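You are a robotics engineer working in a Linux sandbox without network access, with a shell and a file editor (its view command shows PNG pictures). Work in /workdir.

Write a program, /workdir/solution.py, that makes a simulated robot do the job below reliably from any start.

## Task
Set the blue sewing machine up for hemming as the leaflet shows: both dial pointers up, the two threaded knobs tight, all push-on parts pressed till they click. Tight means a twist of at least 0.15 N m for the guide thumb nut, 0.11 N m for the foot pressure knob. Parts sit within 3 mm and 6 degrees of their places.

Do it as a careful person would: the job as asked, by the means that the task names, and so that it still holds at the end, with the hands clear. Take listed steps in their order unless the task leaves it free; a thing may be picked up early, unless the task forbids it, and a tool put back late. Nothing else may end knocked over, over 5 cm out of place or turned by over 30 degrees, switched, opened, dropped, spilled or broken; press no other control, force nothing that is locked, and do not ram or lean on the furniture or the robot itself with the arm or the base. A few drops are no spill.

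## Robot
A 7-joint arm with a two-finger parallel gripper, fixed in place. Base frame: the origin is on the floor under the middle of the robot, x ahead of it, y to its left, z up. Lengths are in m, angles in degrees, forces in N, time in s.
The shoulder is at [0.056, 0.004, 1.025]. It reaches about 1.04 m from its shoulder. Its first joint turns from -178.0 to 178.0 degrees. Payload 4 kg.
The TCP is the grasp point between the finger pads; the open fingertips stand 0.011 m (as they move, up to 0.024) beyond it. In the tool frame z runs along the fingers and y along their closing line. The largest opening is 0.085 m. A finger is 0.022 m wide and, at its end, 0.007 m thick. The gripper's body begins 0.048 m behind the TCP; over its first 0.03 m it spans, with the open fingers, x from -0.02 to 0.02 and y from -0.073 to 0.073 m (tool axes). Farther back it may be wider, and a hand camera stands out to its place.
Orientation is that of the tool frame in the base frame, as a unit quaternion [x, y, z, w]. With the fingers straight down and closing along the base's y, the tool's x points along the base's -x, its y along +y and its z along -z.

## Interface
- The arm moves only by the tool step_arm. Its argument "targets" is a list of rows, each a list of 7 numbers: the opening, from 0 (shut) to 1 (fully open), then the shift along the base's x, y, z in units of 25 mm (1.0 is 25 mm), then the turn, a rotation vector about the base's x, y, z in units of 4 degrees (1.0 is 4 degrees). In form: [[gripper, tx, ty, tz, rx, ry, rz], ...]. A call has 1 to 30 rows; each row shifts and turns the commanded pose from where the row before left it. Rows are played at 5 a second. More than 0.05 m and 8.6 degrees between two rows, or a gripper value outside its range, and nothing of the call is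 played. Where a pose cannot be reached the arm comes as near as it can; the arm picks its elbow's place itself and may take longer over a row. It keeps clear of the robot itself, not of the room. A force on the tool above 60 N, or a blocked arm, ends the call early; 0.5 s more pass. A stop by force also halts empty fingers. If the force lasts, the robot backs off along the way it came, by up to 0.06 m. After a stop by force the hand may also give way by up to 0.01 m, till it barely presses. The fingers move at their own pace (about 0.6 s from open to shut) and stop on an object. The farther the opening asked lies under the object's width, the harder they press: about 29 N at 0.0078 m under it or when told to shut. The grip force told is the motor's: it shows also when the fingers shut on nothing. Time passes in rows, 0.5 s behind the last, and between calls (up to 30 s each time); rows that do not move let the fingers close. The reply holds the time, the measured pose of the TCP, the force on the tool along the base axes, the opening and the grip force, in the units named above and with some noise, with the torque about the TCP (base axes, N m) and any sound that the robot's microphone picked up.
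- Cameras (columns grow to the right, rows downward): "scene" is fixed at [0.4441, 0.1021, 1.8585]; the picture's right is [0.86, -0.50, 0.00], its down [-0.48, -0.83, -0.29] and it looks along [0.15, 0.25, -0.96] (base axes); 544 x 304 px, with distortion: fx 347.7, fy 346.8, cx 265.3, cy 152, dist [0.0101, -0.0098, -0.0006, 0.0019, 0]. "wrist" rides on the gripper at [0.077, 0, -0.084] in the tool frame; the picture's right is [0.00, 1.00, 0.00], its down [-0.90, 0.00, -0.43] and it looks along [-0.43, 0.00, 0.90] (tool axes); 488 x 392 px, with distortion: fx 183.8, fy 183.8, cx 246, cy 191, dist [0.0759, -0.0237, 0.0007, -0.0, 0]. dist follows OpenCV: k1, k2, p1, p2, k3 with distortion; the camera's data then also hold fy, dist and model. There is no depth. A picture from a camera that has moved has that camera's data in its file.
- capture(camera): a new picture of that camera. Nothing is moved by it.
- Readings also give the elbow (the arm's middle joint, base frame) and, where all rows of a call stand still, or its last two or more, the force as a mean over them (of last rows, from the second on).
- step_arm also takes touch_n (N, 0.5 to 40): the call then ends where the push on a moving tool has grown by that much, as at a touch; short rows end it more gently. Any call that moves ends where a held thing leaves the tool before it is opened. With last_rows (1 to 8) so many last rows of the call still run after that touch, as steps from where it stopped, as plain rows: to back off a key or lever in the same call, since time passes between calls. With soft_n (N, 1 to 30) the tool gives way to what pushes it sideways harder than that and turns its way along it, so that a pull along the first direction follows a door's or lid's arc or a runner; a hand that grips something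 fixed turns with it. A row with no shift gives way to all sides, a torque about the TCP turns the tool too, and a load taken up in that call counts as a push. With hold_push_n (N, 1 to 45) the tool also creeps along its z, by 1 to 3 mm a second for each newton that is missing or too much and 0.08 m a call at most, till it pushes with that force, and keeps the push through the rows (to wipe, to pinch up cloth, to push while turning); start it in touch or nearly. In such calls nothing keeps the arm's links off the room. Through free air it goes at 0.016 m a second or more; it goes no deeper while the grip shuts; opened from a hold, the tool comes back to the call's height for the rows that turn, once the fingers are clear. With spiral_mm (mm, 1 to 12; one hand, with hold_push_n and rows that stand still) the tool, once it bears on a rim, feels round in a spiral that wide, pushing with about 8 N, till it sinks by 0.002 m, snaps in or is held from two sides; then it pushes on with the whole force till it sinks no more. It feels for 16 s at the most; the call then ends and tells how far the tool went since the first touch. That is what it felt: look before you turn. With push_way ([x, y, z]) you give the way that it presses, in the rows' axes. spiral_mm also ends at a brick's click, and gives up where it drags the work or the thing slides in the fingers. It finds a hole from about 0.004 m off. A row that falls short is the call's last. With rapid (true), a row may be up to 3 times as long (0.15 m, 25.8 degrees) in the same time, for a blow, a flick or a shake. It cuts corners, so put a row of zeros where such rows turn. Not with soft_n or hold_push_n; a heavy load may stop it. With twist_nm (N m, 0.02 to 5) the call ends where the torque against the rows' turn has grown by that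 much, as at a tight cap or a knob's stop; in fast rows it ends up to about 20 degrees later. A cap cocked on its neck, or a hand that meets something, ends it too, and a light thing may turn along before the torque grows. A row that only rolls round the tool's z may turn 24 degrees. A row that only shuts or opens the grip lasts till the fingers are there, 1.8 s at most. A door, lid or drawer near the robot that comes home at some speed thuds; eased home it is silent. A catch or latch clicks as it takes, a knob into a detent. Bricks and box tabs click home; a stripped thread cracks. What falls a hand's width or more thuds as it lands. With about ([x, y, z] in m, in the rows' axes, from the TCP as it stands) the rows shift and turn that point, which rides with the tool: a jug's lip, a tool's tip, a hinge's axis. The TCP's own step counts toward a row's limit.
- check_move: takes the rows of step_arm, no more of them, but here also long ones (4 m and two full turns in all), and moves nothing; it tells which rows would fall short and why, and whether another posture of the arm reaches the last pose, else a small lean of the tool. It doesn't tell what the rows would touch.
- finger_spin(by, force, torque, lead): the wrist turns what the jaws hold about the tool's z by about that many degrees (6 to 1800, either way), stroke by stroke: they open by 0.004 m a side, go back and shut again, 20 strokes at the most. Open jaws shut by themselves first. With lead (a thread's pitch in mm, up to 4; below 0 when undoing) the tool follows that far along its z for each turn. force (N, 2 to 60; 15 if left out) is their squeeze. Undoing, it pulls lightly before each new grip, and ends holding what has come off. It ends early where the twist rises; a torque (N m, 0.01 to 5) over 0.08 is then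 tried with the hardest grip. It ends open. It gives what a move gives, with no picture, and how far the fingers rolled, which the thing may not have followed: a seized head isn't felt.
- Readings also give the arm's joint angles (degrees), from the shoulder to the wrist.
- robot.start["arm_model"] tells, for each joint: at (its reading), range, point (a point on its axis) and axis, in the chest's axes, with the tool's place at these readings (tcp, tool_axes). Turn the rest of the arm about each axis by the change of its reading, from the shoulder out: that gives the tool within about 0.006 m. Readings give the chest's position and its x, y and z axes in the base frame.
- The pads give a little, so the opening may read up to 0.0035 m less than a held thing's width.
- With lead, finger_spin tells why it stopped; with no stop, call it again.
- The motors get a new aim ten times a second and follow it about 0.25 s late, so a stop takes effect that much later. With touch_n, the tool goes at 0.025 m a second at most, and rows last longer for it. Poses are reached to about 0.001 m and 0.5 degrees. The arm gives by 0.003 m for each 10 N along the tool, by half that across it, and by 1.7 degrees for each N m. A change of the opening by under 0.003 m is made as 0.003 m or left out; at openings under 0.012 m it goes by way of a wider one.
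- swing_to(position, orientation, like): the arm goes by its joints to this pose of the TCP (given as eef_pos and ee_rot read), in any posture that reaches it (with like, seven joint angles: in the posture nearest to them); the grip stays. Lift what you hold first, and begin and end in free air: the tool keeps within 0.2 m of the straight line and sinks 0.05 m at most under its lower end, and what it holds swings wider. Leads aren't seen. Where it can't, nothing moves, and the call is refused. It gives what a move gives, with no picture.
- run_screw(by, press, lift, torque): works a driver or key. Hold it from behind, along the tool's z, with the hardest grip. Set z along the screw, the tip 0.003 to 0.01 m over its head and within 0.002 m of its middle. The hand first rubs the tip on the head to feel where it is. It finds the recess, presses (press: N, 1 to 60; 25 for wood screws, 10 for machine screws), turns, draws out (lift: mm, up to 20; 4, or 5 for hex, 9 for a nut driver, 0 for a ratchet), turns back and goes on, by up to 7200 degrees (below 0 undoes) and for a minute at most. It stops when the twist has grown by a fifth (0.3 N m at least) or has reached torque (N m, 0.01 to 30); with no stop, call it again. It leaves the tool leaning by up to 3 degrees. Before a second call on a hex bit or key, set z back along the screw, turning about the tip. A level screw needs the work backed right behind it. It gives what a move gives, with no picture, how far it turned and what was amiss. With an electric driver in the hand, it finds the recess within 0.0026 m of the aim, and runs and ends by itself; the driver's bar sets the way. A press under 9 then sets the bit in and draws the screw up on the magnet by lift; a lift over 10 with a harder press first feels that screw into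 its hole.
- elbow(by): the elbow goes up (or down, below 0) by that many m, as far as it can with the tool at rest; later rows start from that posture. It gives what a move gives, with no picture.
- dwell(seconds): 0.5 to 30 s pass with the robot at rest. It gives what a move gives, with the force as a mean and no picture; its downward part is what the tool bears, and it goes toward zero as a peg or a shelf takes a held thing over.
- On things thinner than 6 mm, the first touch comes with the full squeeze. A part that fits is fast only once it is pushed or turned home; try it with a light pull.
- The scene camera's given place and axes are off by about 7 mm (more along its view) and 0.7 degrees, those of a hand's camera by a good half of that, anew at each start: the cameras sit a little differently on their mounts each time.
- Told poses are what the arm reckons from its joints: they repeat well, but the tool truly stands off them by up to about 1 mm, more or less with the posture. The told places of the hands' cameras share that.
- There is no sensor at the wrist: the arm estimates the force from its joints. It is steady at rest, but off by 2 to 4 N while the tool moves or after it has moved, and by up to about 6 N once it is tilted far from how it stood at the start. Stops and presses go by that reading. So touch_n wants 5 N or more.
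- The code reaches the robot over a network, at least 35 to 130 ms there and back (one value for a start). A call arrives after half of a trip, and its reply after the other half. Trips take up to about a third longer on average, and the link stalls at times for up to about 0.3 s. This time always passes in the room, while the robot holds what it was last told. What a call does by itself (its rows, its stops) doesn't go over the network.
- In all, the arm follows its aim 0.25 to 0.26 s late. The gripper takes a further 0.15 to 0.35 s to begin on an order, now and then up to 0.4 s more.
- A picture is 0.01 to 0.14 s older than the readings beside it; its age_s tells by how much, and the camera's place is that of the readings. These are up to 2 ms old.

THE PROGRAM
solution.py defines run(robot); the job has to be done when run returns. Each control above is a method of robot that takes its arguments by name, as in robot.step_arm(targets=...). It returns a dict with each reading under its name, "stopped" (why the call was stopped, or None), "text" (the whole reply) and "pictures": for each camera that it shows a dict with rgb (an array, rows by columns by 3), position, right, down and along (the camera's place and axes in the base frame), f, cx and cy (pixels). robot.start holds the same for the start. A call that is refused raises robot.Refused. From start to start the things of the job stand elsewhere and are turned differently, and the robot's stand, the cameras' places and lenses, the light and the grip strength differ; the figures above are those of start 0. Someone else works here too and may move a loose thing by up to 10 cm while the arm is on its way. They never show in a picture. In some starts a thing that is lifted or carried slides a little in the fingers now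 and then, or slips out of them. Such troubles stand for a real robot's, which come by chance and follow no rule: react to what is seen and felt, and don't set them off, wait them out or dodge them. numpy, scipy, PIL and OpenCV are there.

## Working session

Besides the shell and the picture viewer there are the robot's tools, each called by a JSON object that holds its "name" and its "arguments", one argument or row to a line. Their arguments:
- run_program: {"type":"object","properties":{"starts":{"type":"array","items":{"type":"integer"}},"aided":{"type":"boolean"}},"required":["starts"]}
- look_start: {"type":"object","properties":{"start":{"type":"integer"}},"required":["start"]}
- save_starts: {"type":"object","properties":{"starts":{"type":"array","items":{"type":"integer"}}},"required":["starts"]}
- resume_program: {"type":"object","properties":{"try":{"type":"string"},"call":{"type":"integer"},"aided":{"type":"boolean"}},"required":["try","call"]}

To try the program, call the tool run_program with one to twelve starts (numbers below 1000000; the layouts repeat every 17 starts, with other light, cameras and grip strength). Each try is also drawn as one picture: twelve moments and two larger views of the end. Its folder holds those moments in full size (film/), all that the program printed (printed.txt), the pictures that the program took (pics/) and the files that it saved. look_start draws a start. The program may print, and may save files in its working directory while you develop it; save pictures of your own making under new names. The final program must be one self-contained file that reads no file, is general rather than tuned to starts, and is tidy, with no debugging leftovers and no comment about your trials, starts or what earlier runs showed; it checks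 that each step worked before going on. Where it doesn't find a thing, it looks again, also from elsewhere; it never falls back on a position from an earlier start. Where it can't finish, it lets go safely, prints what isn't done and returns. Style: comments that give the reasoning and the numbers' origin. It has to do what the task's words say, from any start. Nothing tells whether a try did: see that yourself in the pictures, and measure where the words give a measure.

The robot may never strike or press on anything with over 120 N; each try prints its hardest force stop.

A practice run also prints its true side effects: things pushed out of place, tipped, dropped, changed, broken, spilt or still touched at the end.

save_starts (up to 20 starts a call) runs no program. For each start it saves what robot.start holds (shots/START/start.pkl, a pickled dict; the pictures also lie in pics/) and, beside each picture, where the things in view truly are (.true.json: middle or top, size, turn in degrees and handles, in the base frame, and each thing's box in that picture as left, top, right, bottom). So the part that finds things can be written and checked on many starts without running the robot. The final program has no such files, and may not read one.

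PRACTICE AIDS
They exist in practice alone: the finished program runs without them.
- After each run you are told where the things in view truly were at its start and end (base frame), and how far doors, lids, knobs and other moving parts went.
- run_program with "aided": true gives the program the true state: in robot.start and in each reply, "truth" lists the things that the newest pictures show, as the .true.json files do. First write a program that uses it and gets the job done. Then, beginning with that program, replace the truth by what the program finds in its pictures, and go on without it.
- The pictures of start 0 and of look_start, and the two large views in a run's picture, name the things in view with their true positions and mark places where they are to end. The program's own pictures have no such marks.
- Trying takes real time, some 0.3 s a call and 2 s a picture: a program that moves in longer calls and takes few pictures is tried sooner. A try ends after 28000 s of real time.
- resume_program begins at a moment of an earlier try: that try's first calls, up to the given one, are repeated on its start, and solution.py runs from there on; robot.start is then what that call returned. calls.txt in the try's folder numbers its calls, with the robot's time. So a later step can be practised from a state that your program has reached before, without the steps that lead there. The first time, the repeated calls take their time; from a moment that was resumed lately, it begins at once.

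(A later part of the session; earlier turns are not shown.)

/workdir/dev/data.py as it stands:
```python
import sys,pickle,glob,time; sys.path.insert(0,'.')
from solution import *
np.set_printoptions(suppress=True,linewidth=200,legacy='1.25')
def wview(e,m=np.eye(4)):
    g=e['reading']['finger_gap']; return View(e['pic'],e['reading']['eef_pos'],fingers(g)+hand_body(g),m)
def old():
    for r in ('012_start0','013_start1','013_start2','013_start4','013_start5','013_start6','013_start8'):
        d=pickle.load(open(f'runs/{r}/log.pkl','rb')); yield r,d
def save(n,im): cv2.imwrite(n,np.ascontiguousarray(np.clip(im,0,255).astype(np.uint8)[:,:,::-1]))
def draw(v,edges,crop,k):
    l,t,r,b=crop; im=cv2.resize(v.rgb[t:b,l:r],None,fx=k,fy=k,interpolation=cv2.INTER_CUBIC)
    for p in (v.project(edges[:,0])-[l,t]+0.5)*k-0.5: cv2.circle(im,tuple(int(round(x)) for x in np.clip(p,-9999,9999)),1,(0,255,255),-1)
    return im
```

```bash
cd /workdir && export OMP_NUM_THREADS=1 OPENBLAS_NUM_THREADS=1; python3 dev/lg.py 032 20 nut 'wind$' 600 668 | cut -c1-150; echo; python3 dev/lg.py 032 33 nut '(insert|bring|press|seat)$' | cut -c1-150; for n in 33 20 19; do python3 dev/lg.py 032 $n felt 'pick$' | head -9 | cut -c1-130; done
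```

```text
604 wind st1  [-64.5 -85.9 117.1] F [ 0 -1 -1] Tz-0.24 g30.8 
605 wind st1  [-64.1 -85.2  97.8] F [ 0 -1  0] Tz-0.18 g30.8 
606 wind st1  [-63.8 -85.2  97.9] F [ 0 -1  0] Tz-0.18 g30.8 
607 wind st3 touch=8 [-64.8 -86.1  85.8] F [ 1 -1  0] Tz-0.04 g30.8 
608 wind st1  [-64.4 -85.5  86.1] F [2 1 0] Tz-0.09 g22.4 
611 wind st12  [-77.1 -87.1  87.3] F [-2  0 -1] Tz0.29 g22.4 
612 wind st3  [-77.  -87.   87.3] F [-2  0 -2] Tz0.21 g22.4 
614 wind st1  [-77.  -87.   87.4] F [1 0 0] Tz0.00 g31.3 
617 wind st7 rapid=True [-62.7 -86.1  87.4] F [1 0 0] Tz-0.16 g31.3 
618 wind st1  [-62.9 -86.3  87.4] F [ 1 -1  0] Tz-0.15 g22.4 
620 wind st12  [-66.  -89.7  94.7] F [1 0 2] Tz-0.14 g0.0 stop 6: the held thing left the tool
630 wind st1  [-65.  -86.7 117.1] F [ 1 -2 -1] Tz-0.12 g30.8 
631 wind st1  [-65.3 -85.8 105.6] F [ 1 -1  0] Tz0.01 g30.8 
632 wind st1  [-64.6 -87.4 104.4] F [ 0 -1  0] Tz-0.10 g30.8 
633 wind st3 touch=8 [-64.9 -85.9  93.1] F [-1 -1 -1] Tz-0.19 g30.8 
634 wind st1  [-63.6 -86.6  95.2] F [ 1 -1  4] Tz-0.16 g0.0 
638 wind st12  [-77.  -88.7  94.4] F [-1 -5  6] Tz0.10 g0.0 
639 wind st1  [-76.6 -88.5  94.2] F [ 1 -1  0] Tz-0.06 g30.8 
642 wind st7 rapid=True [-64.8 -85.6  91.3] F [1 0 0] Tz-0.03 g30.8 
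643 wind st1  [-62.3 -86.6  94.7] F [ 2 -3  7] Tz-0.13 g0.0 
647 wind st12  [-76.9 -88.6  94.7] F [ 1 -6  8] Tz0.07 g0.0 
649 wind st1  [-76.9 -88.   94.3] F [ 1 -1 -1] Tz0.00 g30.8 
652 wind st7 rapid=True [-64.1 -85.7  91.1] F [ 0 -1  0] Tz-0.10 g30.8 
653 wind st1  [-61.9 -85.6  94.7] F [ 2 -4  5] Tz-0.22 g0.0 
656 wind st12  [-76.4 -88.   95.2] F [ 0 -5  7] Tz0.04 g0.0 
658 wind st1  [-76.4 -88.4  95.1] F [1 0 0] Tz-0.05 g30.8 
661 wind st7 rapid=True [-65.  -84.2  89.7] F [ 1 -1  1] Tz-0.13 g30.8 
662 wind st1  [-66.  -84.9  90. ] F [-1 -3  2] Tz-0.14 g22.4 
664 wind st12  [-68.1 -88.7  96.2] F [ 1 -1  0] Tz-0.19 g0.0 stop 5: the held thing left the tool

   pic39 (array([-71.2, -80.4, 103. ]), -128, 0)
443 insert st1  [-67.6 -84.7 108.1] F [ 2  0 -1] Tz0.06 g22.4 
444 insert st1  [-68.7 -84.3 108.2] F [ 2 -1 -1] Tz-0.03 g22.4 
446 insert st5 touch=7 [-67.3 -84.8  93.8] F [3 2 0] Tz-0.05 g22.4 stop 5: touch
448 insert st1  [-68.7 -85.2  93.7] F [4 1 0] Tz0.02 g28.0 
449 insert st2  [-68.5 -84.8 126.1] F [ 1 -1 -1] Tz-0.26 g28.0 
667 press st1  [-69.  -85.2 116.6] F [ 1  0 -2] Tz-0.09 g0.0 
674 press st1  [-74.  -74.7 113.4] F [ 2  0 -1] Tz-0.20 g0.0 
674 press st1  [-74.9 -75.3 112.2] F [ 2  0 -2] Tz0.00 g0.0 
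676 press st5 touch=7 [-74.1 -74.3  97. ] F [ 1 -1  0] Tz-0.10 g0.0 stop 5: touch
677 press st2  [-74.2 -74.6 127.2] F [ 1 -1 -2] Tz-0.21 g0.0 
746 press st1  [-70.  -87.  116.6] F [0 0 0] Tz-0.35 g0.0 
754 press st1  [-73.9 -75.4 112.1] F [ 0 -1 -2] Tz-0.03 g0.0 
755 press st1  [-74.  -74.1 113.1] F [ 1  0 -2] Tz-0.08 g0.0 
757 press st6 touch=7 [-74.1 -75.9  95.9] F [ 0 -1  1] Tz0.01 g0.0 stop 6: touch
758 press st2  [-74.1 -75.5 125.4] F [ 1  1 -1] Tz-0.14 g0.0 
810 press st1  [-70.1 -87.3 115.4] F [ 0 -1 -2] Tz-0.34 g0.0 
818 press st1  [-73.5 -75.2 113.3] F [ 2  0 -1] Tz0.14 g0.0 
819 press st1  [-74.4 -74.5 112.2] F [ 2 -1 -2] Tz0.02 g0.0 
820 press st5 touch=7 [-74.5 -74.8  95.4] F [1 0 0] Tz0.18 g0.0 stop 5: touch
822 press st2  [-74.  -75.2 126.1] F [ 0  1 -1] Tz-0.23 g0.0 
   pic40 (array([-70.5, -79.7,  65. ]), -50, 0)
1554 pick st1  [-259.6  -27.7   93.3] F [1 0 1] Tz-0.22 g42.0 
   pic69 (array([-256.6,  -31.4,   14. ]), -3, 0)
1556 pick st3  [-259.   -28.3   50.1] F [0 0 1] Tz0.06 g42.0 
1557 pick st1  [-259.1  -28.6   50.9] F [1 0 0] Tz-0.04 g42.0 
1558 pick st4 touch=8 [-260.1  -28.5   38.7] F [1 0 0] Tz-0.08 g42.0 
1560 pick st1  [-261.1  -26.8   42.1] F [0 1 5] Tz-0.14 g0.0 
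1561 pick st3  [-259.5  -28.3   80.4] F [ 2  0 -1] Tz-0.25 g0.0 stop 3: the held thing left the tool
1562 pick st1  [-259.4  -28.2   80.5] F [ 2  0 -1] Tz-0.25 g36.8 
1598 pick st1  [-189.4  -47.9  259.5] F [ 0 -1  0] Tz-0.28 g42.4 
1559 pick st1  [-255.3  -61.6   93.4] F [ 2  0 -2] Tz-0.02 g42.0 
   pic55 (array([-253. ,  -65.1,   14. ]), 19, 0)
1561 pick st3  [-255.   -62.4   50.1] F [ 2 -2  0] Tz0.09 g42.0 
1562 pick st1  [-256.   -63.1   50.7] F [ 1 -2 -1] Tz0.11 g42.0 
1563 pick st4 touch=8 [-255.5  -62.1   38.8] F [ 2 -2 -1] Tz0.12 g42.0 
1564 pick st1  [-256.7  -60.7   42.9] F [ 0 -1  5] Tz0.05 g0.0 
1565 pick st3  [-255.8  -62.4   80.9] F [ 0 -1 -1] Tz-0.03 g0.0 stop 3: the held thing left the tool
1567 pick st1  [-255.8  -62.5   81.1] F [ 1 -1 -1] Tz0.04 g36.7 
1598 pick st1  [-209.5  -77.3  178.8] F [ 1 -2 -1] Tz-0.11 g42.3 
1831 pick st1  [-252.7   51.    92.7] F [ 1 -4  1] Tz0.31 g42.0 
   pic134 (array([-245.7,   49.6,   14. ]), 22, 0)
1834 pick st3  [-253.4   50.2   49.9] F [ 1 -2  1] Tz0.18 g42.0 
1834 pick st1  [-253.    51.2   50.4] F [ 1 -3  1] Tz0.17 g42.0 
1836 pick st4 touch=8 [-252.9   50.    38.1] F [ 2 -3  1] Tz0.28 g42.0 
1838 pick st1  [-253.4   50.2   38.6] F [ 1 -3  1] Tz0.21 g31.9 
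1839 pick st3  [-252.9   50.5   93.3] F [ 0 -2 -1] Tz0.14 g31.9 
```

```bash
cd /workdir && ls . src dev && wc -l src/*.py dev/*.py
```

```text
.:
dev
pics
runs
shots
solution.py
src
src_031
start0
v

dev:
ba.py
base.py
build.sh
c1.py
c2.py
cal.pkl
coarse.py
col.py
data.py
dry.py
dry2.py
e1.py
e2.py
edge.py
ev.py
f1.py
f1r.py
f2.py
f3.py
f3r.py
found17.pkl
found18.pkl
found19.pkl
found20.pkl
found21.pkl
found22.pkl
found23.pkl
found24.pkl
found25.pkl
found26.pkl
found27.pkl
found28.pkl
found29.pkl
found30.pkl
found31.pkl
found32.pkl
found33.pkl
h1.py
h2.py
h3.py
h4.py
i1.py
kin.py
lg.py
m2.py
m3.py
m4.py
m5.py
m6.py
m7.py
m8.py
m9.py
meas.py
mount0.npy
p1.py
p2.py
p3.py
p4.py
poses.npy
sc.py
sheet.py
survey0.py
survey1.py
t1.py
t10.py
t2.py
t3.py
t4.py
t5.py
t6.py
t7.py
t8.py
t9.py
tail.py
tb.py
vis.py
x0.py

src:
a_geometry.py
b_model.py
c_motion.py
d_vision.py
e_parts.py
f_sight.py
f_tfinder.py
g_plan.py
h_lookout.py
i_handler.py
j_job.py
   262 src/a_geometry.py
    43 src/b_model.py
   249 src/c_motion.py
   196 src/d_vision.py
   183 src/e_parts.py
    70 src/f_sight.py
   139 src/f_tfinder.py
   100 src/g_plan.py
   147 src/h_lookout.py
   264 src/i_handler.py
   203 src/j_job.py
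    41 dev/ba.py
    43 dev/base.py
    12 dev/c1.py
     9 dev/c2.py
    21 dev/coarse.py
    21 dev/col.py
    13 dev/data.py
    47 dev/dry.py
    16 dev/dry2.py
    28 dev/e1.py
    15 dev/e2.py
    72 dev/edge.py
    14 dev/ev.py
    25 dev/f1.py
     5 dev/f1r.py
    12 dev/f2.py
    19 dev/f3.py
     4 dev/f3r.py
     9 dev/h1.py
    14 dev/h2.py
    16 dev/h3.py
    15 dev/h4.py
    16 dev/i1.py
    46 dev/kin.py
    20 dev/lg.py
    31 dev/m2.py
    16 dev/m3.py
    17 dev/m4.py
    26 dev/m5.py
    17 dev/m6.py
    14 dev/m7.py
     7 dev/m8.py
    17 dev/m9.py
    25 dev/meas.py
    19 dev/p1.py
    14 dev/p2.py
    17 dev/p3.py
    22 dev/p4.py
    13 dev/sc.py
    17 dev/sheet.py
    49 dev/survey0.py
    38 dev/survey1.py
    20 dev/t1.py
    18 dev/t10.py
     9 dev/t2.py
     9 dev/t3.py
    13 dev/t4.py
    15 dev/t5.py
    10 dev/t6.py
    13 dev/t7.py
    15 dev/t8.py
    17 dev/t9.py
    60 dev/tail.py
     9 dev/tb.py
    24 dev/vis.py
    73 dev/x0.py
  3073 total
```

```bash
cd /workdir && cat src/a_geometry.py src/b_model.py src/c_motion.py
```

```text
"""Set the blue sewing machine up for hemming, in the order of its leaflet.

The machine is found in the scene picture and measured with the wrist camera,
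whose seat on the hand is calibrated on the way. Each part is then looked at
from close by, gripped, measured again in the fingers, fitted and checked.

Lengths are in m and angles in degrees; poses are 4 x 4 matrices in the base
frame. The sizes of the machine, the parts and the hand were measured in
calibrated pictures.
"""
import time
from dataclasses import dataclass, replace

import cv2
import numpy as np
from scipy.optimize import linear_sum_assignment
from scipy.sparse.csgraph import dijkstra
from scipy.spatial.transform import Rotation

X, Y, Z = np.eye(3)
TABLE = 0.74  # height of the table top, level with the foot of the arm


class Trouble(Exception):
    """A step did not work; it may be tried again."""


# ----------------------------------------------------------------- geometry

def unit(v):
    v = np.asarray(v, float)
    return v / np.maximum(np.linalg.norm(v, axis=-1, keepdims=True), 1e-12)


def shift(offset):
    offset = np.asarray(offset, float)
    pose = np.tile(np.eye(4), offset.shape[:-1] + (1, 1))
    pose[..., :3, 3] = offset
    return pose


def turn(axis, degrees):
    """Rotation about an axis; an array of angles gives an array of poses."""
    angle = np.radians(degrees)[..., None, None]
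    skew = np.zeros((4, 4))
    skew[:3, :3] = np.cross(np.eye(3), unit(axis))
    return np.eye(4) + np.sin(angle) * skew + (1 - np.cos(angle)) * (skew @ skew)


def nudge(change):
    """The pose for a shift and a rotation vector (radians), six numbers."""
    pose = shift(change[:3])
    pose[:3, :3] = Rotation.from_rotvec(change[3:6]).as_matrix()
    return pose


def apply(pose, points):
    points = np.asarray(points, float)
    moved = points @ np.swapaxes(pose[..., :3, :3], -1, -2)
    return moved + (pose[..., None, :3, 3] if pose.ndim > 2 and points.ndim > 1
                    else pose[..., :3, 3])


def inverse(pose):
    return np.linalg.inv(pose)


def flat_pose(x, y, z, yaw=0.0):
    return shift([x, y, z]) @ turn(Z, yaw)


def heading(vector):
    return np.degrees(np.arctan2(vector[..., 1], vector[..., 0]))


def wrap(degrees):
    return (degrees + 180) % 360 - 180


def angle_between(a, b):
    return np.degrees(np.arccos(np.clip(np.sum(unit(a) * unit(b), -1), -1, 1)))


def pointing_down(azimuth, lean):
    """The hand pointing down with its camera towards `azimuth`. It leans about
    the closing line, its back towards the camera's side if `lean` is above 0."""
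    return turn(Z, azimuth) @ turn(Y, lean) @ turn(X, 180.0)


@dataclass
class Solid:
    """A box; `rounding` of its edges along z makes it a cylinder."""
    frame: np.ndarray
    half: np.ndarray
    rounding: float = 0.0

    def distance(self, points):
        beyond = np.abs((points - self.frame[:3, 3]) @ self.frame[:3, :3]) - self.half
        x, y, z = beyond[..., 0] + self.rounding, beyond[..., 1] + self.rounding, beyond[..., 2]
        side = (np.hypot(np.maximum(x, 0), np.maximum(y, 0))
                + np.minimum(np.maximum(x, y), 0) - self.rounding)
        return (np.hypot(np.maximum(side, 0), np.maximum(z, 0))
                + np.minimum(np.maximum(side, z), 0))

    def placed(self, pose):
        return Solid(pose @ self.frame, self.half, self.rounding)

    def points(self, step=0.012):
        """A grid of points that fills the solid out to its surface."""
        ticks = [np.linspace(-h, h, int(np.ceil(2 * h / step)) + 1) for h in self.half]
        grid = np.stack(np.meshgrid(*ticks), -1).reshape(-1, 3)
        if self.rounding:
            radius = np.maximum(np.hypot(grid[:, 0], grid[:, 1]), self.rounding)
            grid[:, :2] *= (self.rounding / radius)[:, None]
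        return apply(self.frame, grid)


def box(x, y, z):
    """A box from its (low, high) limits along each axis."""
    limits = np.sort(np.array([x, y, z], float))
    return Solid(shift(limits.mean(1)), (limits[:, 1] - limits[:, 0]) / 2)


def cylinder(radius, z, x=0.0, y=0.0):
    return Solid(shift([x, y, np.mean(z)]), np.array([radius, radius, (z[1] - z[0]) / 2]), radius)


def distance_to(solids, points):
    """Signed distance of each point from the nearest solid, up to 0.1 m."""
    nearest = np.full(points.shape[:-1], 0.1)
    cloud = points.reshape(-1, 3)
    middle = (cloud.max(0) + cloud.min(0)) / 2
    spread = np.linalg.norm(cloud.max(0) - middle)
    for solid in solids:
        if solid.distance(middle) < spread + 0.1:
            nearest = np.minimum(nearest, solid.distance(points))
    return nearest


# ------------------------------------------------------------- hand and arm

OPEN = 0.085
FINGER_HALF = 0.011
CAMERA = shift([0.077, 0, -0.084]) @ turn(Y, -25.5) @ turn(Z, 90.0)


def fingertip(gap):
    """How far the fingertips stand beyond the TCP. They ride on 57 mm links,
    which gives the stated 11 mm when open and 24 mm when shut."""
    swing = np.arcsin(gap / 2 / 0.0571 - 0.096)
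    return 0.011 + 0.0571 * (np.cos(swing) - 0.7627)


def fingers(gap):
    tip, inner = fingertip(gap), gap / 2
    return [box(x, (side * inner, side * (inner + thick)), z)
            for side in (-1, 1)
            for x, thick, z in (((-FINGER_HALF, FINGER_HALF), 0.007, (tip - 0.01, tip)),
                                ((-FINGER_HALF, FINGER_HALF), 0.012, (tip - 0.042, tip - 0.01)))]


def hand_body(gap):
    """The finger links, the gripper's body and the camera with its bracket."""
    tip, inner = fingertip(gap), gap / 2
    elbow = 0.061 + 0.012 * gap / OPEN
    knuckle = inner + 0.028
    links = [box((-0.018, 0.018), (side * min(inner, 0.02 if k else 1), side * out), z)
             for side in (-1, 1)
             for k, (out, z) in enumerate((
                 (knuckle, (tip - 0.058, tip - 0.042)),
                 ((knuckle + elbow) / 2 + 0.004, (tip - 0.076, tip - 0.058)),
                 (elbow, (tip - 0.102, tip - 0.076))))]
    return links + [box((-0.02, 0.02), (-0.025, 0.025), (-0.1, -0.048)),
                    cylinder(0.038, (-0.17, -0.098)),
                    box((-0.056, -0.036), (-0.014, 0.014), (-0.12, -0.083)),
                    box((0.05, 0.097), (-0.014, 0.014), (-0.118, -0.083)),
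                    box((0.036, 0.077), (-0.046, 0.046), (-0.172, -0.135))]


def cloud(solids, step=0.012):
    return np.vstack([solid.points(step) for solid in solids])


class Kinematics:
    """The arm from robot.start["arm_model"]: shoulder and wrist are nearly ball joints."""

    SWIVELS = np.arange(-60.0, 61.0, 10.0)

    def __init__(self, start):
        model, chest = start["arm_model"], np.array(start["chest position"])
        self.at, self.range = np.array(model["at"]), np.array(model["range"])
        self.points, self.axes = np.array(model["point"]) + chest, unit(model["axis"])
        self.tool = shift(np.array(model["tcp"]) + chest)
        self.tool[:3, :3] = Rotation.from_matrix(np.array(model["tool_axes"]).T).as_matrix()
        self.shoulder = np.array([*self.points[0, :2], self.points[1, 2]])
        chain = [self.points[1], self.points[3], self.points[5], self.tool[:3, 3]]
        self.upper, self.fore, self.hand = np.linalg.norm(np.diff(chain, axis=0), axis=1)

    def forward(self, q):
        """Tool poses, joint points and joint axes for postures (n x 7)."""
        pose = np.tile(np.eye(4), (len(q), 1, 1))
        points, axes = [], []
        for joint, (point, axis) in enumerate(zip(self.points, self.axes)):
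            points.append(apply(pose, point))
            axes.append(pose[:, :3, :3] @ axis)
            pose = pose @ shift(point) @ turn(axis, q[:, joint] - self.at[joint]) @ shift(-point)
        return pose @ self.tool, np.stack(points, 1), np.stack(axes, 1)

    def refine(self, q, targets, rounds=8):
        """Postures near q that come as close to the target poses as the joints allow."""
        for _ in range(rounds):
            tool, points, axes = self.forward(q)
            spin = Rotation.from_matrix(targets[:, :3, :3] @ np.swapaxes(tool[:, :3, :3], 1, 2))
            error = np.hstack([targets[:, :3, 3] - tool[:, :3, 3], 0.3 * spin.as_rotvec()])
            rates = np.concatenate([np.cross(axes, tool[:, None, :3, 3] - points), 0.3 * axes], 2)
            normal = np.swapaxes(rates, 1, 2) @ rates + 2e-4 * np.eye(6)
            change = np.degrees(rates @ np.linalg.solve(normal, error[..., None]))[..., 0]
            change /= np.maximum(1, np.abs(change).max(1, keepdims=True) / 15)
            q = np.clip(q + change, self.range[:, 0] + 2, self.range[:, 1] - 2)
        return q

    def postures(self, targets):
        """Elbow-up postures for poses (n x 4 x 4) with their costs, in closed form:
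        one for each swivel of the elbow and each side to which the wrist can bend."""
        span = targets[:, :3, 3] - self.hand * targets[:, :3, 2] - self.shoulder
        reach, along = np.linalg.norm(span, axis=1)[:, None], unit(span)
        bend = (reach ** 2 - self.upper ** 2 - self.fore ** 2) / (2 * self.upper * self.fore)
        rise = (reach ** 2 + self.upper ** 2 - self.fore ** 2) / (2 * self.upper * reach)
        rise = np.arccos(np.clip(rise, -1, 1))[..., None]
        side = unit(np.cross(Z, along))
        swivel = np.radians(self.SWIVELS)[None, :, None]
        out = np.cos(swivel) * np.cross(along, side)[:, None] + np.sin(swivel) * side[:, None]
        upper = np.cos(rise) * along[:, None] + np.sin(rise) * out
        q1, q2 = heading(upper), angle_between(upper, Z)
        frame = turn(Z, q1) @ turn(Y, q2)
        q3 = -heading(np.einsum("nsi,nsij->nsj", span[:, None] - self.upper * upper,
                                frame[..., :3, :3]))
        q4 = np.degrees(np.arccos(np.clip(bend, -1, 1))) + 0 * q3
        frame = frame @ turn(Z, -q3) @ turn(Y, q4)
        wrist = np.swapaxes(frame[..., :3, :3], -1, -2) @ (targets @ turn(Z, 180.0))[:, None, :3, :3]
        q5, q6 = -heading(wrist[..., :, 2]), angle_between(wrist[..., :, 2], Z)
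        q7 = wrap(heading(wrist[..., 2, :]) + 180)
        q = np.concatenate([np.stack([q1, q2, q3, q4, q5, q6, q7], -1),
                            np.stack([q1, q2, q3, q4, wrap(q5 + 180), -q6, wrap(q7 + 180)], -1)], 1)
        # Near the stretched elbow and the straight wrist small moves need big joint turns.
        margin = np.minimum(q - self.range[:, 0], self.range[:, 1] - q)
        margin[..., 3] = np.minimum(margin[..., 3], q[..., 3] - 12)
        margin[..., 5] = np.minimum(margin[..., 5], np.abs(q[..., 5]) - 5)
        cost = ((np.maximum(0, 1 - margin / 20) ** 2).sum(-1) * 2
                + (np.tile(self.SWIVELS, 2) / 50) ** 2 + (q[..., 5] < 0))
        # The scene camera's pole stands behind the shoulder.
        usable = (margin.min(-1) > 4) & (np.abs(q[..., 0]) < 125) & (np.abs(q[..., 2]) < 100)
        return q, np.where(usable, cost, np.inf)

    def link_clearance(self, solids, q):
        """Room between the solids and the arm's links, which taper at the wrist."""
        points = self.forward(q)[1]
        share = np.linspace(0, 1, 7)[None, :, None]
        spine = np.concatenate([points[:, a, None] * (1 - share) + points[:, b, None] * share
                                for a, b in ((2, 3), (3, 5), (5, 6))], 1)
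        radius = np.r_[np.full(14, 0.058), 0.058, 0.052, 0.046, np.full(4, 0.04)]
        return (distance_to(solids, spine) - radius).min(1)


# -------------------------------------------------------------- the machine
# Its frame: on the table under the middle of the black patch on top,
# x towards the handwheel, y towards the leaflet.

BED, TOP = 0.055, 0.205
FRONT, RIGHT = -0.0432, 0.108  # the faces of the column
WELL, WELL_RIM = (-0.1425, -0.0785), 0.051
STUD, GUIDE_PIN = (-0.0705, -0.081), (-0.0435, -0.081)
KNOB_STUD = (-0.1425, -0.0027)
COVER_HOLES = (-0.092, -0.045, 0.023, 0.088)
DIAL_X, UPPER_SHAFT, LOWER_SHAFT = 0.0755, 0.1655, 0.098

MACHINE = [
    box((-0.189, 0.113), (-0.123, 0.044), (0, WELL_RIM)),  # the bed, and its rim round the recess
    box((-0.189, -0.166), (-0.123, 0.044), (0, BED)),
    box((-0.119, 0.113), (-0.123, 0.044), (0, BED)),
    box((-0.166, -0.119), (-0.123, -0.1063), (0, BED)),
    box((-0.166, -0.119), (-0.0507, 0.044), (0, BED)),
    box((-0.21, 0.134), (-0.05, -0.025), (0, 0.008)),  # the lugs that bolt it down
    box((-0.169, -0.113), (FRONT, 0.034), (0.085, TOP)),  # head
    box((-0.153, -0.132), (-0.034, 0.005), (BED, 0.085)),  # presser foot
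    box((-0.113, 0.042), (-0.034, 0.034), (0.135, TOP)),  # arm
    box((0.042, RIGHT), (FRONT, 0.037), (BED, TOP)),  # column
]
FITTINGS = [
    box((-0.021, -0.003), (0.034, 0.048), (0.166, 0.274)),  # thread hook
    box((RIGHT, 0.131), (-0.009, 0.001), (UPPER_SHAFT - 0.005, UPPER_SHAFT + 0.005)),
    cylinder(0.004, (BED, 0.071), *STUD),
    cylinder(0.004, (TOP, 0.216), *KNOB_STUD),
    *(cylinder(0.006, (TOP, top), x) for x, top in zip(COVER_HOLES, (0.217, 0.225, 0.217, 0.231))),
    *(box((DIAL_X - 0.004, DIAL_X + 0.004), (-0.058, FRONT), (z - 0.004, z + 0.004))
      for z in (UPPER_SHAFT, LOWER_SHAFT)),
]
# The leaflet, its stand and the wall, with 5 mm of play in where they stand.
FURNITURE = [
    box((-0.339, 0.135), (0.214, 0.5), (0.152, 0.171)),
    box((-0.326, -0.3), (0.22, 0.5), (0, 0.155)),
    box((0.096, 0.122), (0.22, 0.5), (0, 0.155)),
    box((-0.32, 0.114), (0, 0.335), (-0.03, 0.008)).placed(shift([0, 0.251, 0.17]) @ turn(X, 54.0)),
    box((-1.0, 1.0), (0.45, 0.8), (0, 1.2)),
]


# ------------------------------------------------------------------- motion

ROOMY = 0.022  # swing_to strays from the joints' straight line, so it needs this much room


def high_posture(bearing, roll):
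    """The hand high over the table's near edge, where it can swing and turn freely."""
    return np.array([bearing, 12, 0, 72, 0, 85, roll])


class Motion:
    """Moves the arm among known solids and keeps its latest readings."""

    def __init__(self, robot):
        self.robot = robot
        self.reading = robot.start
        self.arm = Kinematics(robot.start)
        self.opening = OPEN  # the opening that is asked for
        self.load = []  # solids of the held part, in the tool frame
        self.heard = ""

    @property
    def tool(self):
        pose = shift(self.reading["eef_pos"])
        pose[:3, :3] = Rotation.from_quat(self.reading["ee_rot"]).as_matrix()
        return pose

    @property
    def joints(self):
        return np.array(self.reading["joint angles"])

    @property
    def gap(self):
        return self.reading["finger_gap"]

    @property
    def force(self):
        return np.array(self.reading["wrist_force"])

    def call(self, control, **arguments):
        self.reading = getattr(self.robot, control)(**arguments)
        self.heard += self.reading["text"]
        return self.reading["stopped"]

    def play(self, rows, **options):
        """Play rows of (shift in m, rotation vector in degrees); tells why they stopped."""
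        targets = [[self.opening / OPEN, *map(float, row[:3] / 0.025), *map(float, row[3:] / 4)]
                   for row in rows]
        for first in range(0, len(targets), 30):
            stopped = self.call("step_arm", targets=targets[first:first + 30], **options)
            if stopped:
                return stopped
        return None

    def rest(self, rows=1, **options):
        return self.play(np.zeros((rows, 6)), **options)

    def grip(self, opening):
        opening = float(np.clip(opening, 0, OPEN))
        if opening != self.opening:
            self.opening = opening
            self.rest()

    def follow(self, poses, begin=None, **options):
        """Go through the poses, one a row. Rows count from the commanded pose, which has to be
        given as `begin` where a load has pushed the tool off it."""
        poses = np.array([self.tool if begin is None else begin, *poses])
        spins = Rotation.from_matrix(poses[1:, :3, :3] @ np.swapaxes(poses[:-1, :3, :3], 1, 2))
        rows = np.hstack([np.diff(poses[:, :3, 3], axis=0), spins.as_rotvec(degrees=True)])
        return self.play(rows, **options)

    def straight(self, target, stride=0.02, **options):
        """Go to a pose in a straight line, `stride` m a row."""
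        tool = self.tool
        spin = Rotation.from_matrix(target[:3, :3] @ tool[:3, :3].T).as_rotvec(degrees=True)
        way = np.r_[target[:3, 3] - tool[:3, 3], spin]
        count = int(max(np.linalg.norm(way[:3]) / stride, np.linalg.norm(spin) / 8)) + 1
        return self.play(np.tile(way / count, (count, 1)), **options)

    def reach(self, target, stride=0.02, within=0.0004):
        """A straight move through free air that has to arrive."""
        for _ in range(2):
            if self.miss(target) > within and self.straight(target, stride):
                raise Trouble("the hand met something on its way")
        if self.miss(target) > within + 0.003:
            raise Trouble("the hand fell short of its pose")

    def miss(self, target):
        """How far the tool is from a pose; a turn counts by its arc at 0.06 m."""
        error = inverse(target) @ self.tool
        return max(np.linalg.norm(error[:3, 3]), 0.06 * Rotation.from_matrix(error[:3, :3]).magnitude())

    def clearance(self, solids, q, points):
        tools = self.arm.forward(q)[0]
        return np.minimum(distance_to(solids, apply(tools, points)).min(1),
                          self.arm.link_clearance(solids, q))

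    def rate(self, solids, ways):
        """The best posture and its cost for each way (n x k poses, joined by straight moves)."""
        q, cost = self.arm.postures(ways.reshape(-1, 4, 4))
        q, cost = q.reshape(*ways.shape[:2], -1, 7), cost.reshape(*ways.shape[:2], -1).max(1)
        cost[np.ptp(q, axis=1).max(-1) > 100] = np.inf  # a joint would pass through its end
        for _ in range(4):
            best = cost.argmin(1)
            chosen = q[np.arange(len(q)), :, best]
            room = self.arm.link_clearance(solids, chosen.reshape(-1, 7)).reshape(len(q), -1).min(1)
            costs = np.where(room > 0.006, cost.min(1), np.inf)
            cost[room <= 0.006, best[room <= 0.006]] = np.inf
        return chosen[:, 0], costs

    def straight_ways_out(self, solids, q, points):
        """Chains of postures that lead up, and back along the hand, while the arm reaches."""
        tool = self.arm.forward(q[None])[0][0]
        for way, count in ((Z, 7), (unit(Z - 2 * tool[:3, 2]), 4)):
            chain = [q]
            for step in range(1, count + 1):
                chain.append(self.arm.refine(chain[-1][None], (shift(0.05 * step * way) @ tool)[None])[0])
            yield [posture for posture in chain[1:] if posture[3] > 12]

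    def winding_ways_out(self, solids, q, points):
        """Chains of small joint moves, each the best of many for height and room."""
        chance = np.random.default_rng(0)
        for liking in (1.5, 4.0):
            chain, room = [q], self.clearance(solids, q[None], points)[0]
            while len(chain) < 30 and self.arm.forward(chain[-1][None])[0][0, 2, 3] < TABLE + 0.36:
                moves = chance.normal(size=(60, 7)) * [0.6, 1, 1, 2, 2, 2, 4] * np.clip(room / 0.007, 1, 3)
                tries = np.clip(chain[-1] + moves, self.arm.range[:, 0] + 5, self.arm.range[:, 1] - 5)
                tries[:, 3] = np.maximum(tries[:, 3], 14)
                rooms = self.clearance(solids, tries, points)
                worth = self.arm.forward(tries)[0][:, 2, 3] + liking * np.minimum(rooms, 0.03)
                for best in np.argsort(-worth)[:10]:
                    between = np.linspace(chain[-1], tries[best], 5)[1:]
                    if self.clearance(solids, between, points).min() > min(room - 0.0005, 0.005):
                        chain, room = chain + [tries[best]], rooms[best]
                        break
                else:
                    break
            yield chain[1:]

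    def route(self, solids, begin, goal, points):
        """Legs (posture, posture, roomy) that lead from one posture to another by joint moves
        on which the tool's points stay clear, or None. Narrow places are left in short steps."""
        chains = []
        for ways_out in (self.straight_ways_out, self.winding_ways_out):
            chains += [(end, chain) for end, q in enumerate((begin, goal))
                       for chain in ways_out(solids, q, points)]
            legs = self.shortest(solids, [begin, goal], chains, points)
            if legs:
                return legs
        return None

    def shortest(self, solids, nodes, chains, points):
        """The shortest free way between two postures, over the chains and the high postures."""
        tools, steps = self.arm.forward(np.array(nodes))[0], set()
        for last, chain in chains:
            for posture in chain:
                steps |= {(last, len(nodes)), (len(nodes), last)}
                last, nodes = len(nodes), nodes + [posture]
        nodes = np.vstack(nodes + [high_posture(heading(tool[:3, 3] - self.arm.shoulder), end[6])
                                   for tool in tools for end in nodes[:2]])
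        length = np.linalg.norm((nodes[:, None] - nodes) * [1, 1, 1, 1, 0.6, 0.6, 0.4], axis=2) + 15
        room = self.clearance(solids, nodes, points)
        price = length + 150 * (np.minimum.outer(room, room) < ROOMY)
        # A quick look a third of the way from either end rules most legs out.
        thirds = ((2 * nodes[:, None] + nodes) / 3).reshape(-1, 7)
        blocked = self.clearance(solids, thirds, points[::len(points) // 25]).reshape(price.shape) < 0.01
        price[blocked | blocked.T] = np.inf
        for leg in steps:
            price[leg] = length[leg] - 10
        roomy = {}
        while True:
            total, before = dijkstra(price, indices=0, return_predecessors=True)
            if not np.isfinite(total[1]):
                return None
            path = [1]
            while path[0]:
                path.insert(0, before[path[0]])
            legs = list(zip(path, path[1:]))
            unchecked = [leg for leg in legs if leg not in roomy]
            if not unchecked:
                return [(nodes[a], nodes[b], roomy[a, b]) for a, b in legs]
            a, b = unchecked[0]
            q = np.linspace(nodes[a], nodes[b], int(length[a, b] / 2.5) + 3)
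            rooms = self.clearance(solids, q[::3], points[::5])
            if rooms.min() > 0.01 or (a, b) in steps:
                rooms = self.clearance(solids, q, points)
            roomy[a, b] = rooms.min() >= ROOMY and (a, b) not in steps
            if (a, b) in steps:
                needed = min(0.002, room[a] - 0.002 if a < 2 else 1, room[b] - 0.002 if b < 2 else 1)
            else:
                needed = 0.01
                price[a, b] = length[a, b] + (0 if roomy[a, b] else 150)
            if rooms.min() < needed:
                price[a, b] = price[b, a] = np.inf

    def travel(self, solids, target, posture):
        """Go to a pose in the given posture. False, with nothing moved, if there is no way."""
        goal = self.arm.refine(posture[None], target[None])[0]
        points = cloud(fingers(self.gap) + hand_body(self.gap) + self.load, 0.014)
        legs, pending = self.route(solids, self.joints, goal, points), []
        if legs is None:
            return False
        for a, b, roomy in legs:
            for begin, end in self.swings(a, b):
                if roomy:
                    self.glide(pending)
                    pending = []
                if not (roomy and self.swing(end)):
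                    pending.append((begin, end))
        self.glide(pending)
        self.reach(target)
        return True

    def swings(self, a, b):
        """Split a joint move until each piece is within what swing_to accepts."""
        share = np.linspace(0, 1, 9)[:, None]
        track = self.arm.forward(a + share * (b - a))[0][:, :3, 3]
        bulge = np.linalg.norm(track - track[0] - share * (track[-1] - track[0]), axis=1).max()
        if bulge < 0.12 and track[:, 2].min() > track[[0, -1], 2].min() - 0.03:
            return [(a, b)]
        return self.swings(a, (a + b) / 2) + self.swings((a + b) / 2, b)

    def swing(self, q):
        """Go to a posture by the joints; False if the robot's own planner declines."""
        pose = self.arm.forward(q[None])[0][0]
        try:
            stopped = self.call("swing_to", position=pose[:3, 3].tolist(), like=q.tolist(),
                                orientation=Rotation.from_matrix(pose[:3, :3]).as_quat().tolist())
        except self.robot.Refused:
            return False
        if stopped:
            raise Trouble("the arm met something on its way")
        return True

    def glide(self, moves):
        """Lead the tool, row by row, along the way that these joint moves would take it."""
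        poses = []
        for a, b in moves:
            fine = self.arm.forward(np.linspace(a, b, 21))[0]
            steps = np.linalg.norm(np.diff(fine[:, :3, 3], axis=0), axis=1) / 0.026
            spins = Rotation.from_matrix(fine[1:, :3, :3] @ np.swapaxes(fine[:-1, :3, :3], 1, 2))
            count = int(20 * max(steps.max(), np.degrees(spins.magnitude().max()) / 7)) + 1
            if not poses:
                self.reach(fine[0], within=0.004)
            poses.extend(self.arm.forward(np.linspace(a, b, count + 1)[1:])[0])
        if poses and self.follow(poses):
            raise Trouble("the hand met something on its way")
```

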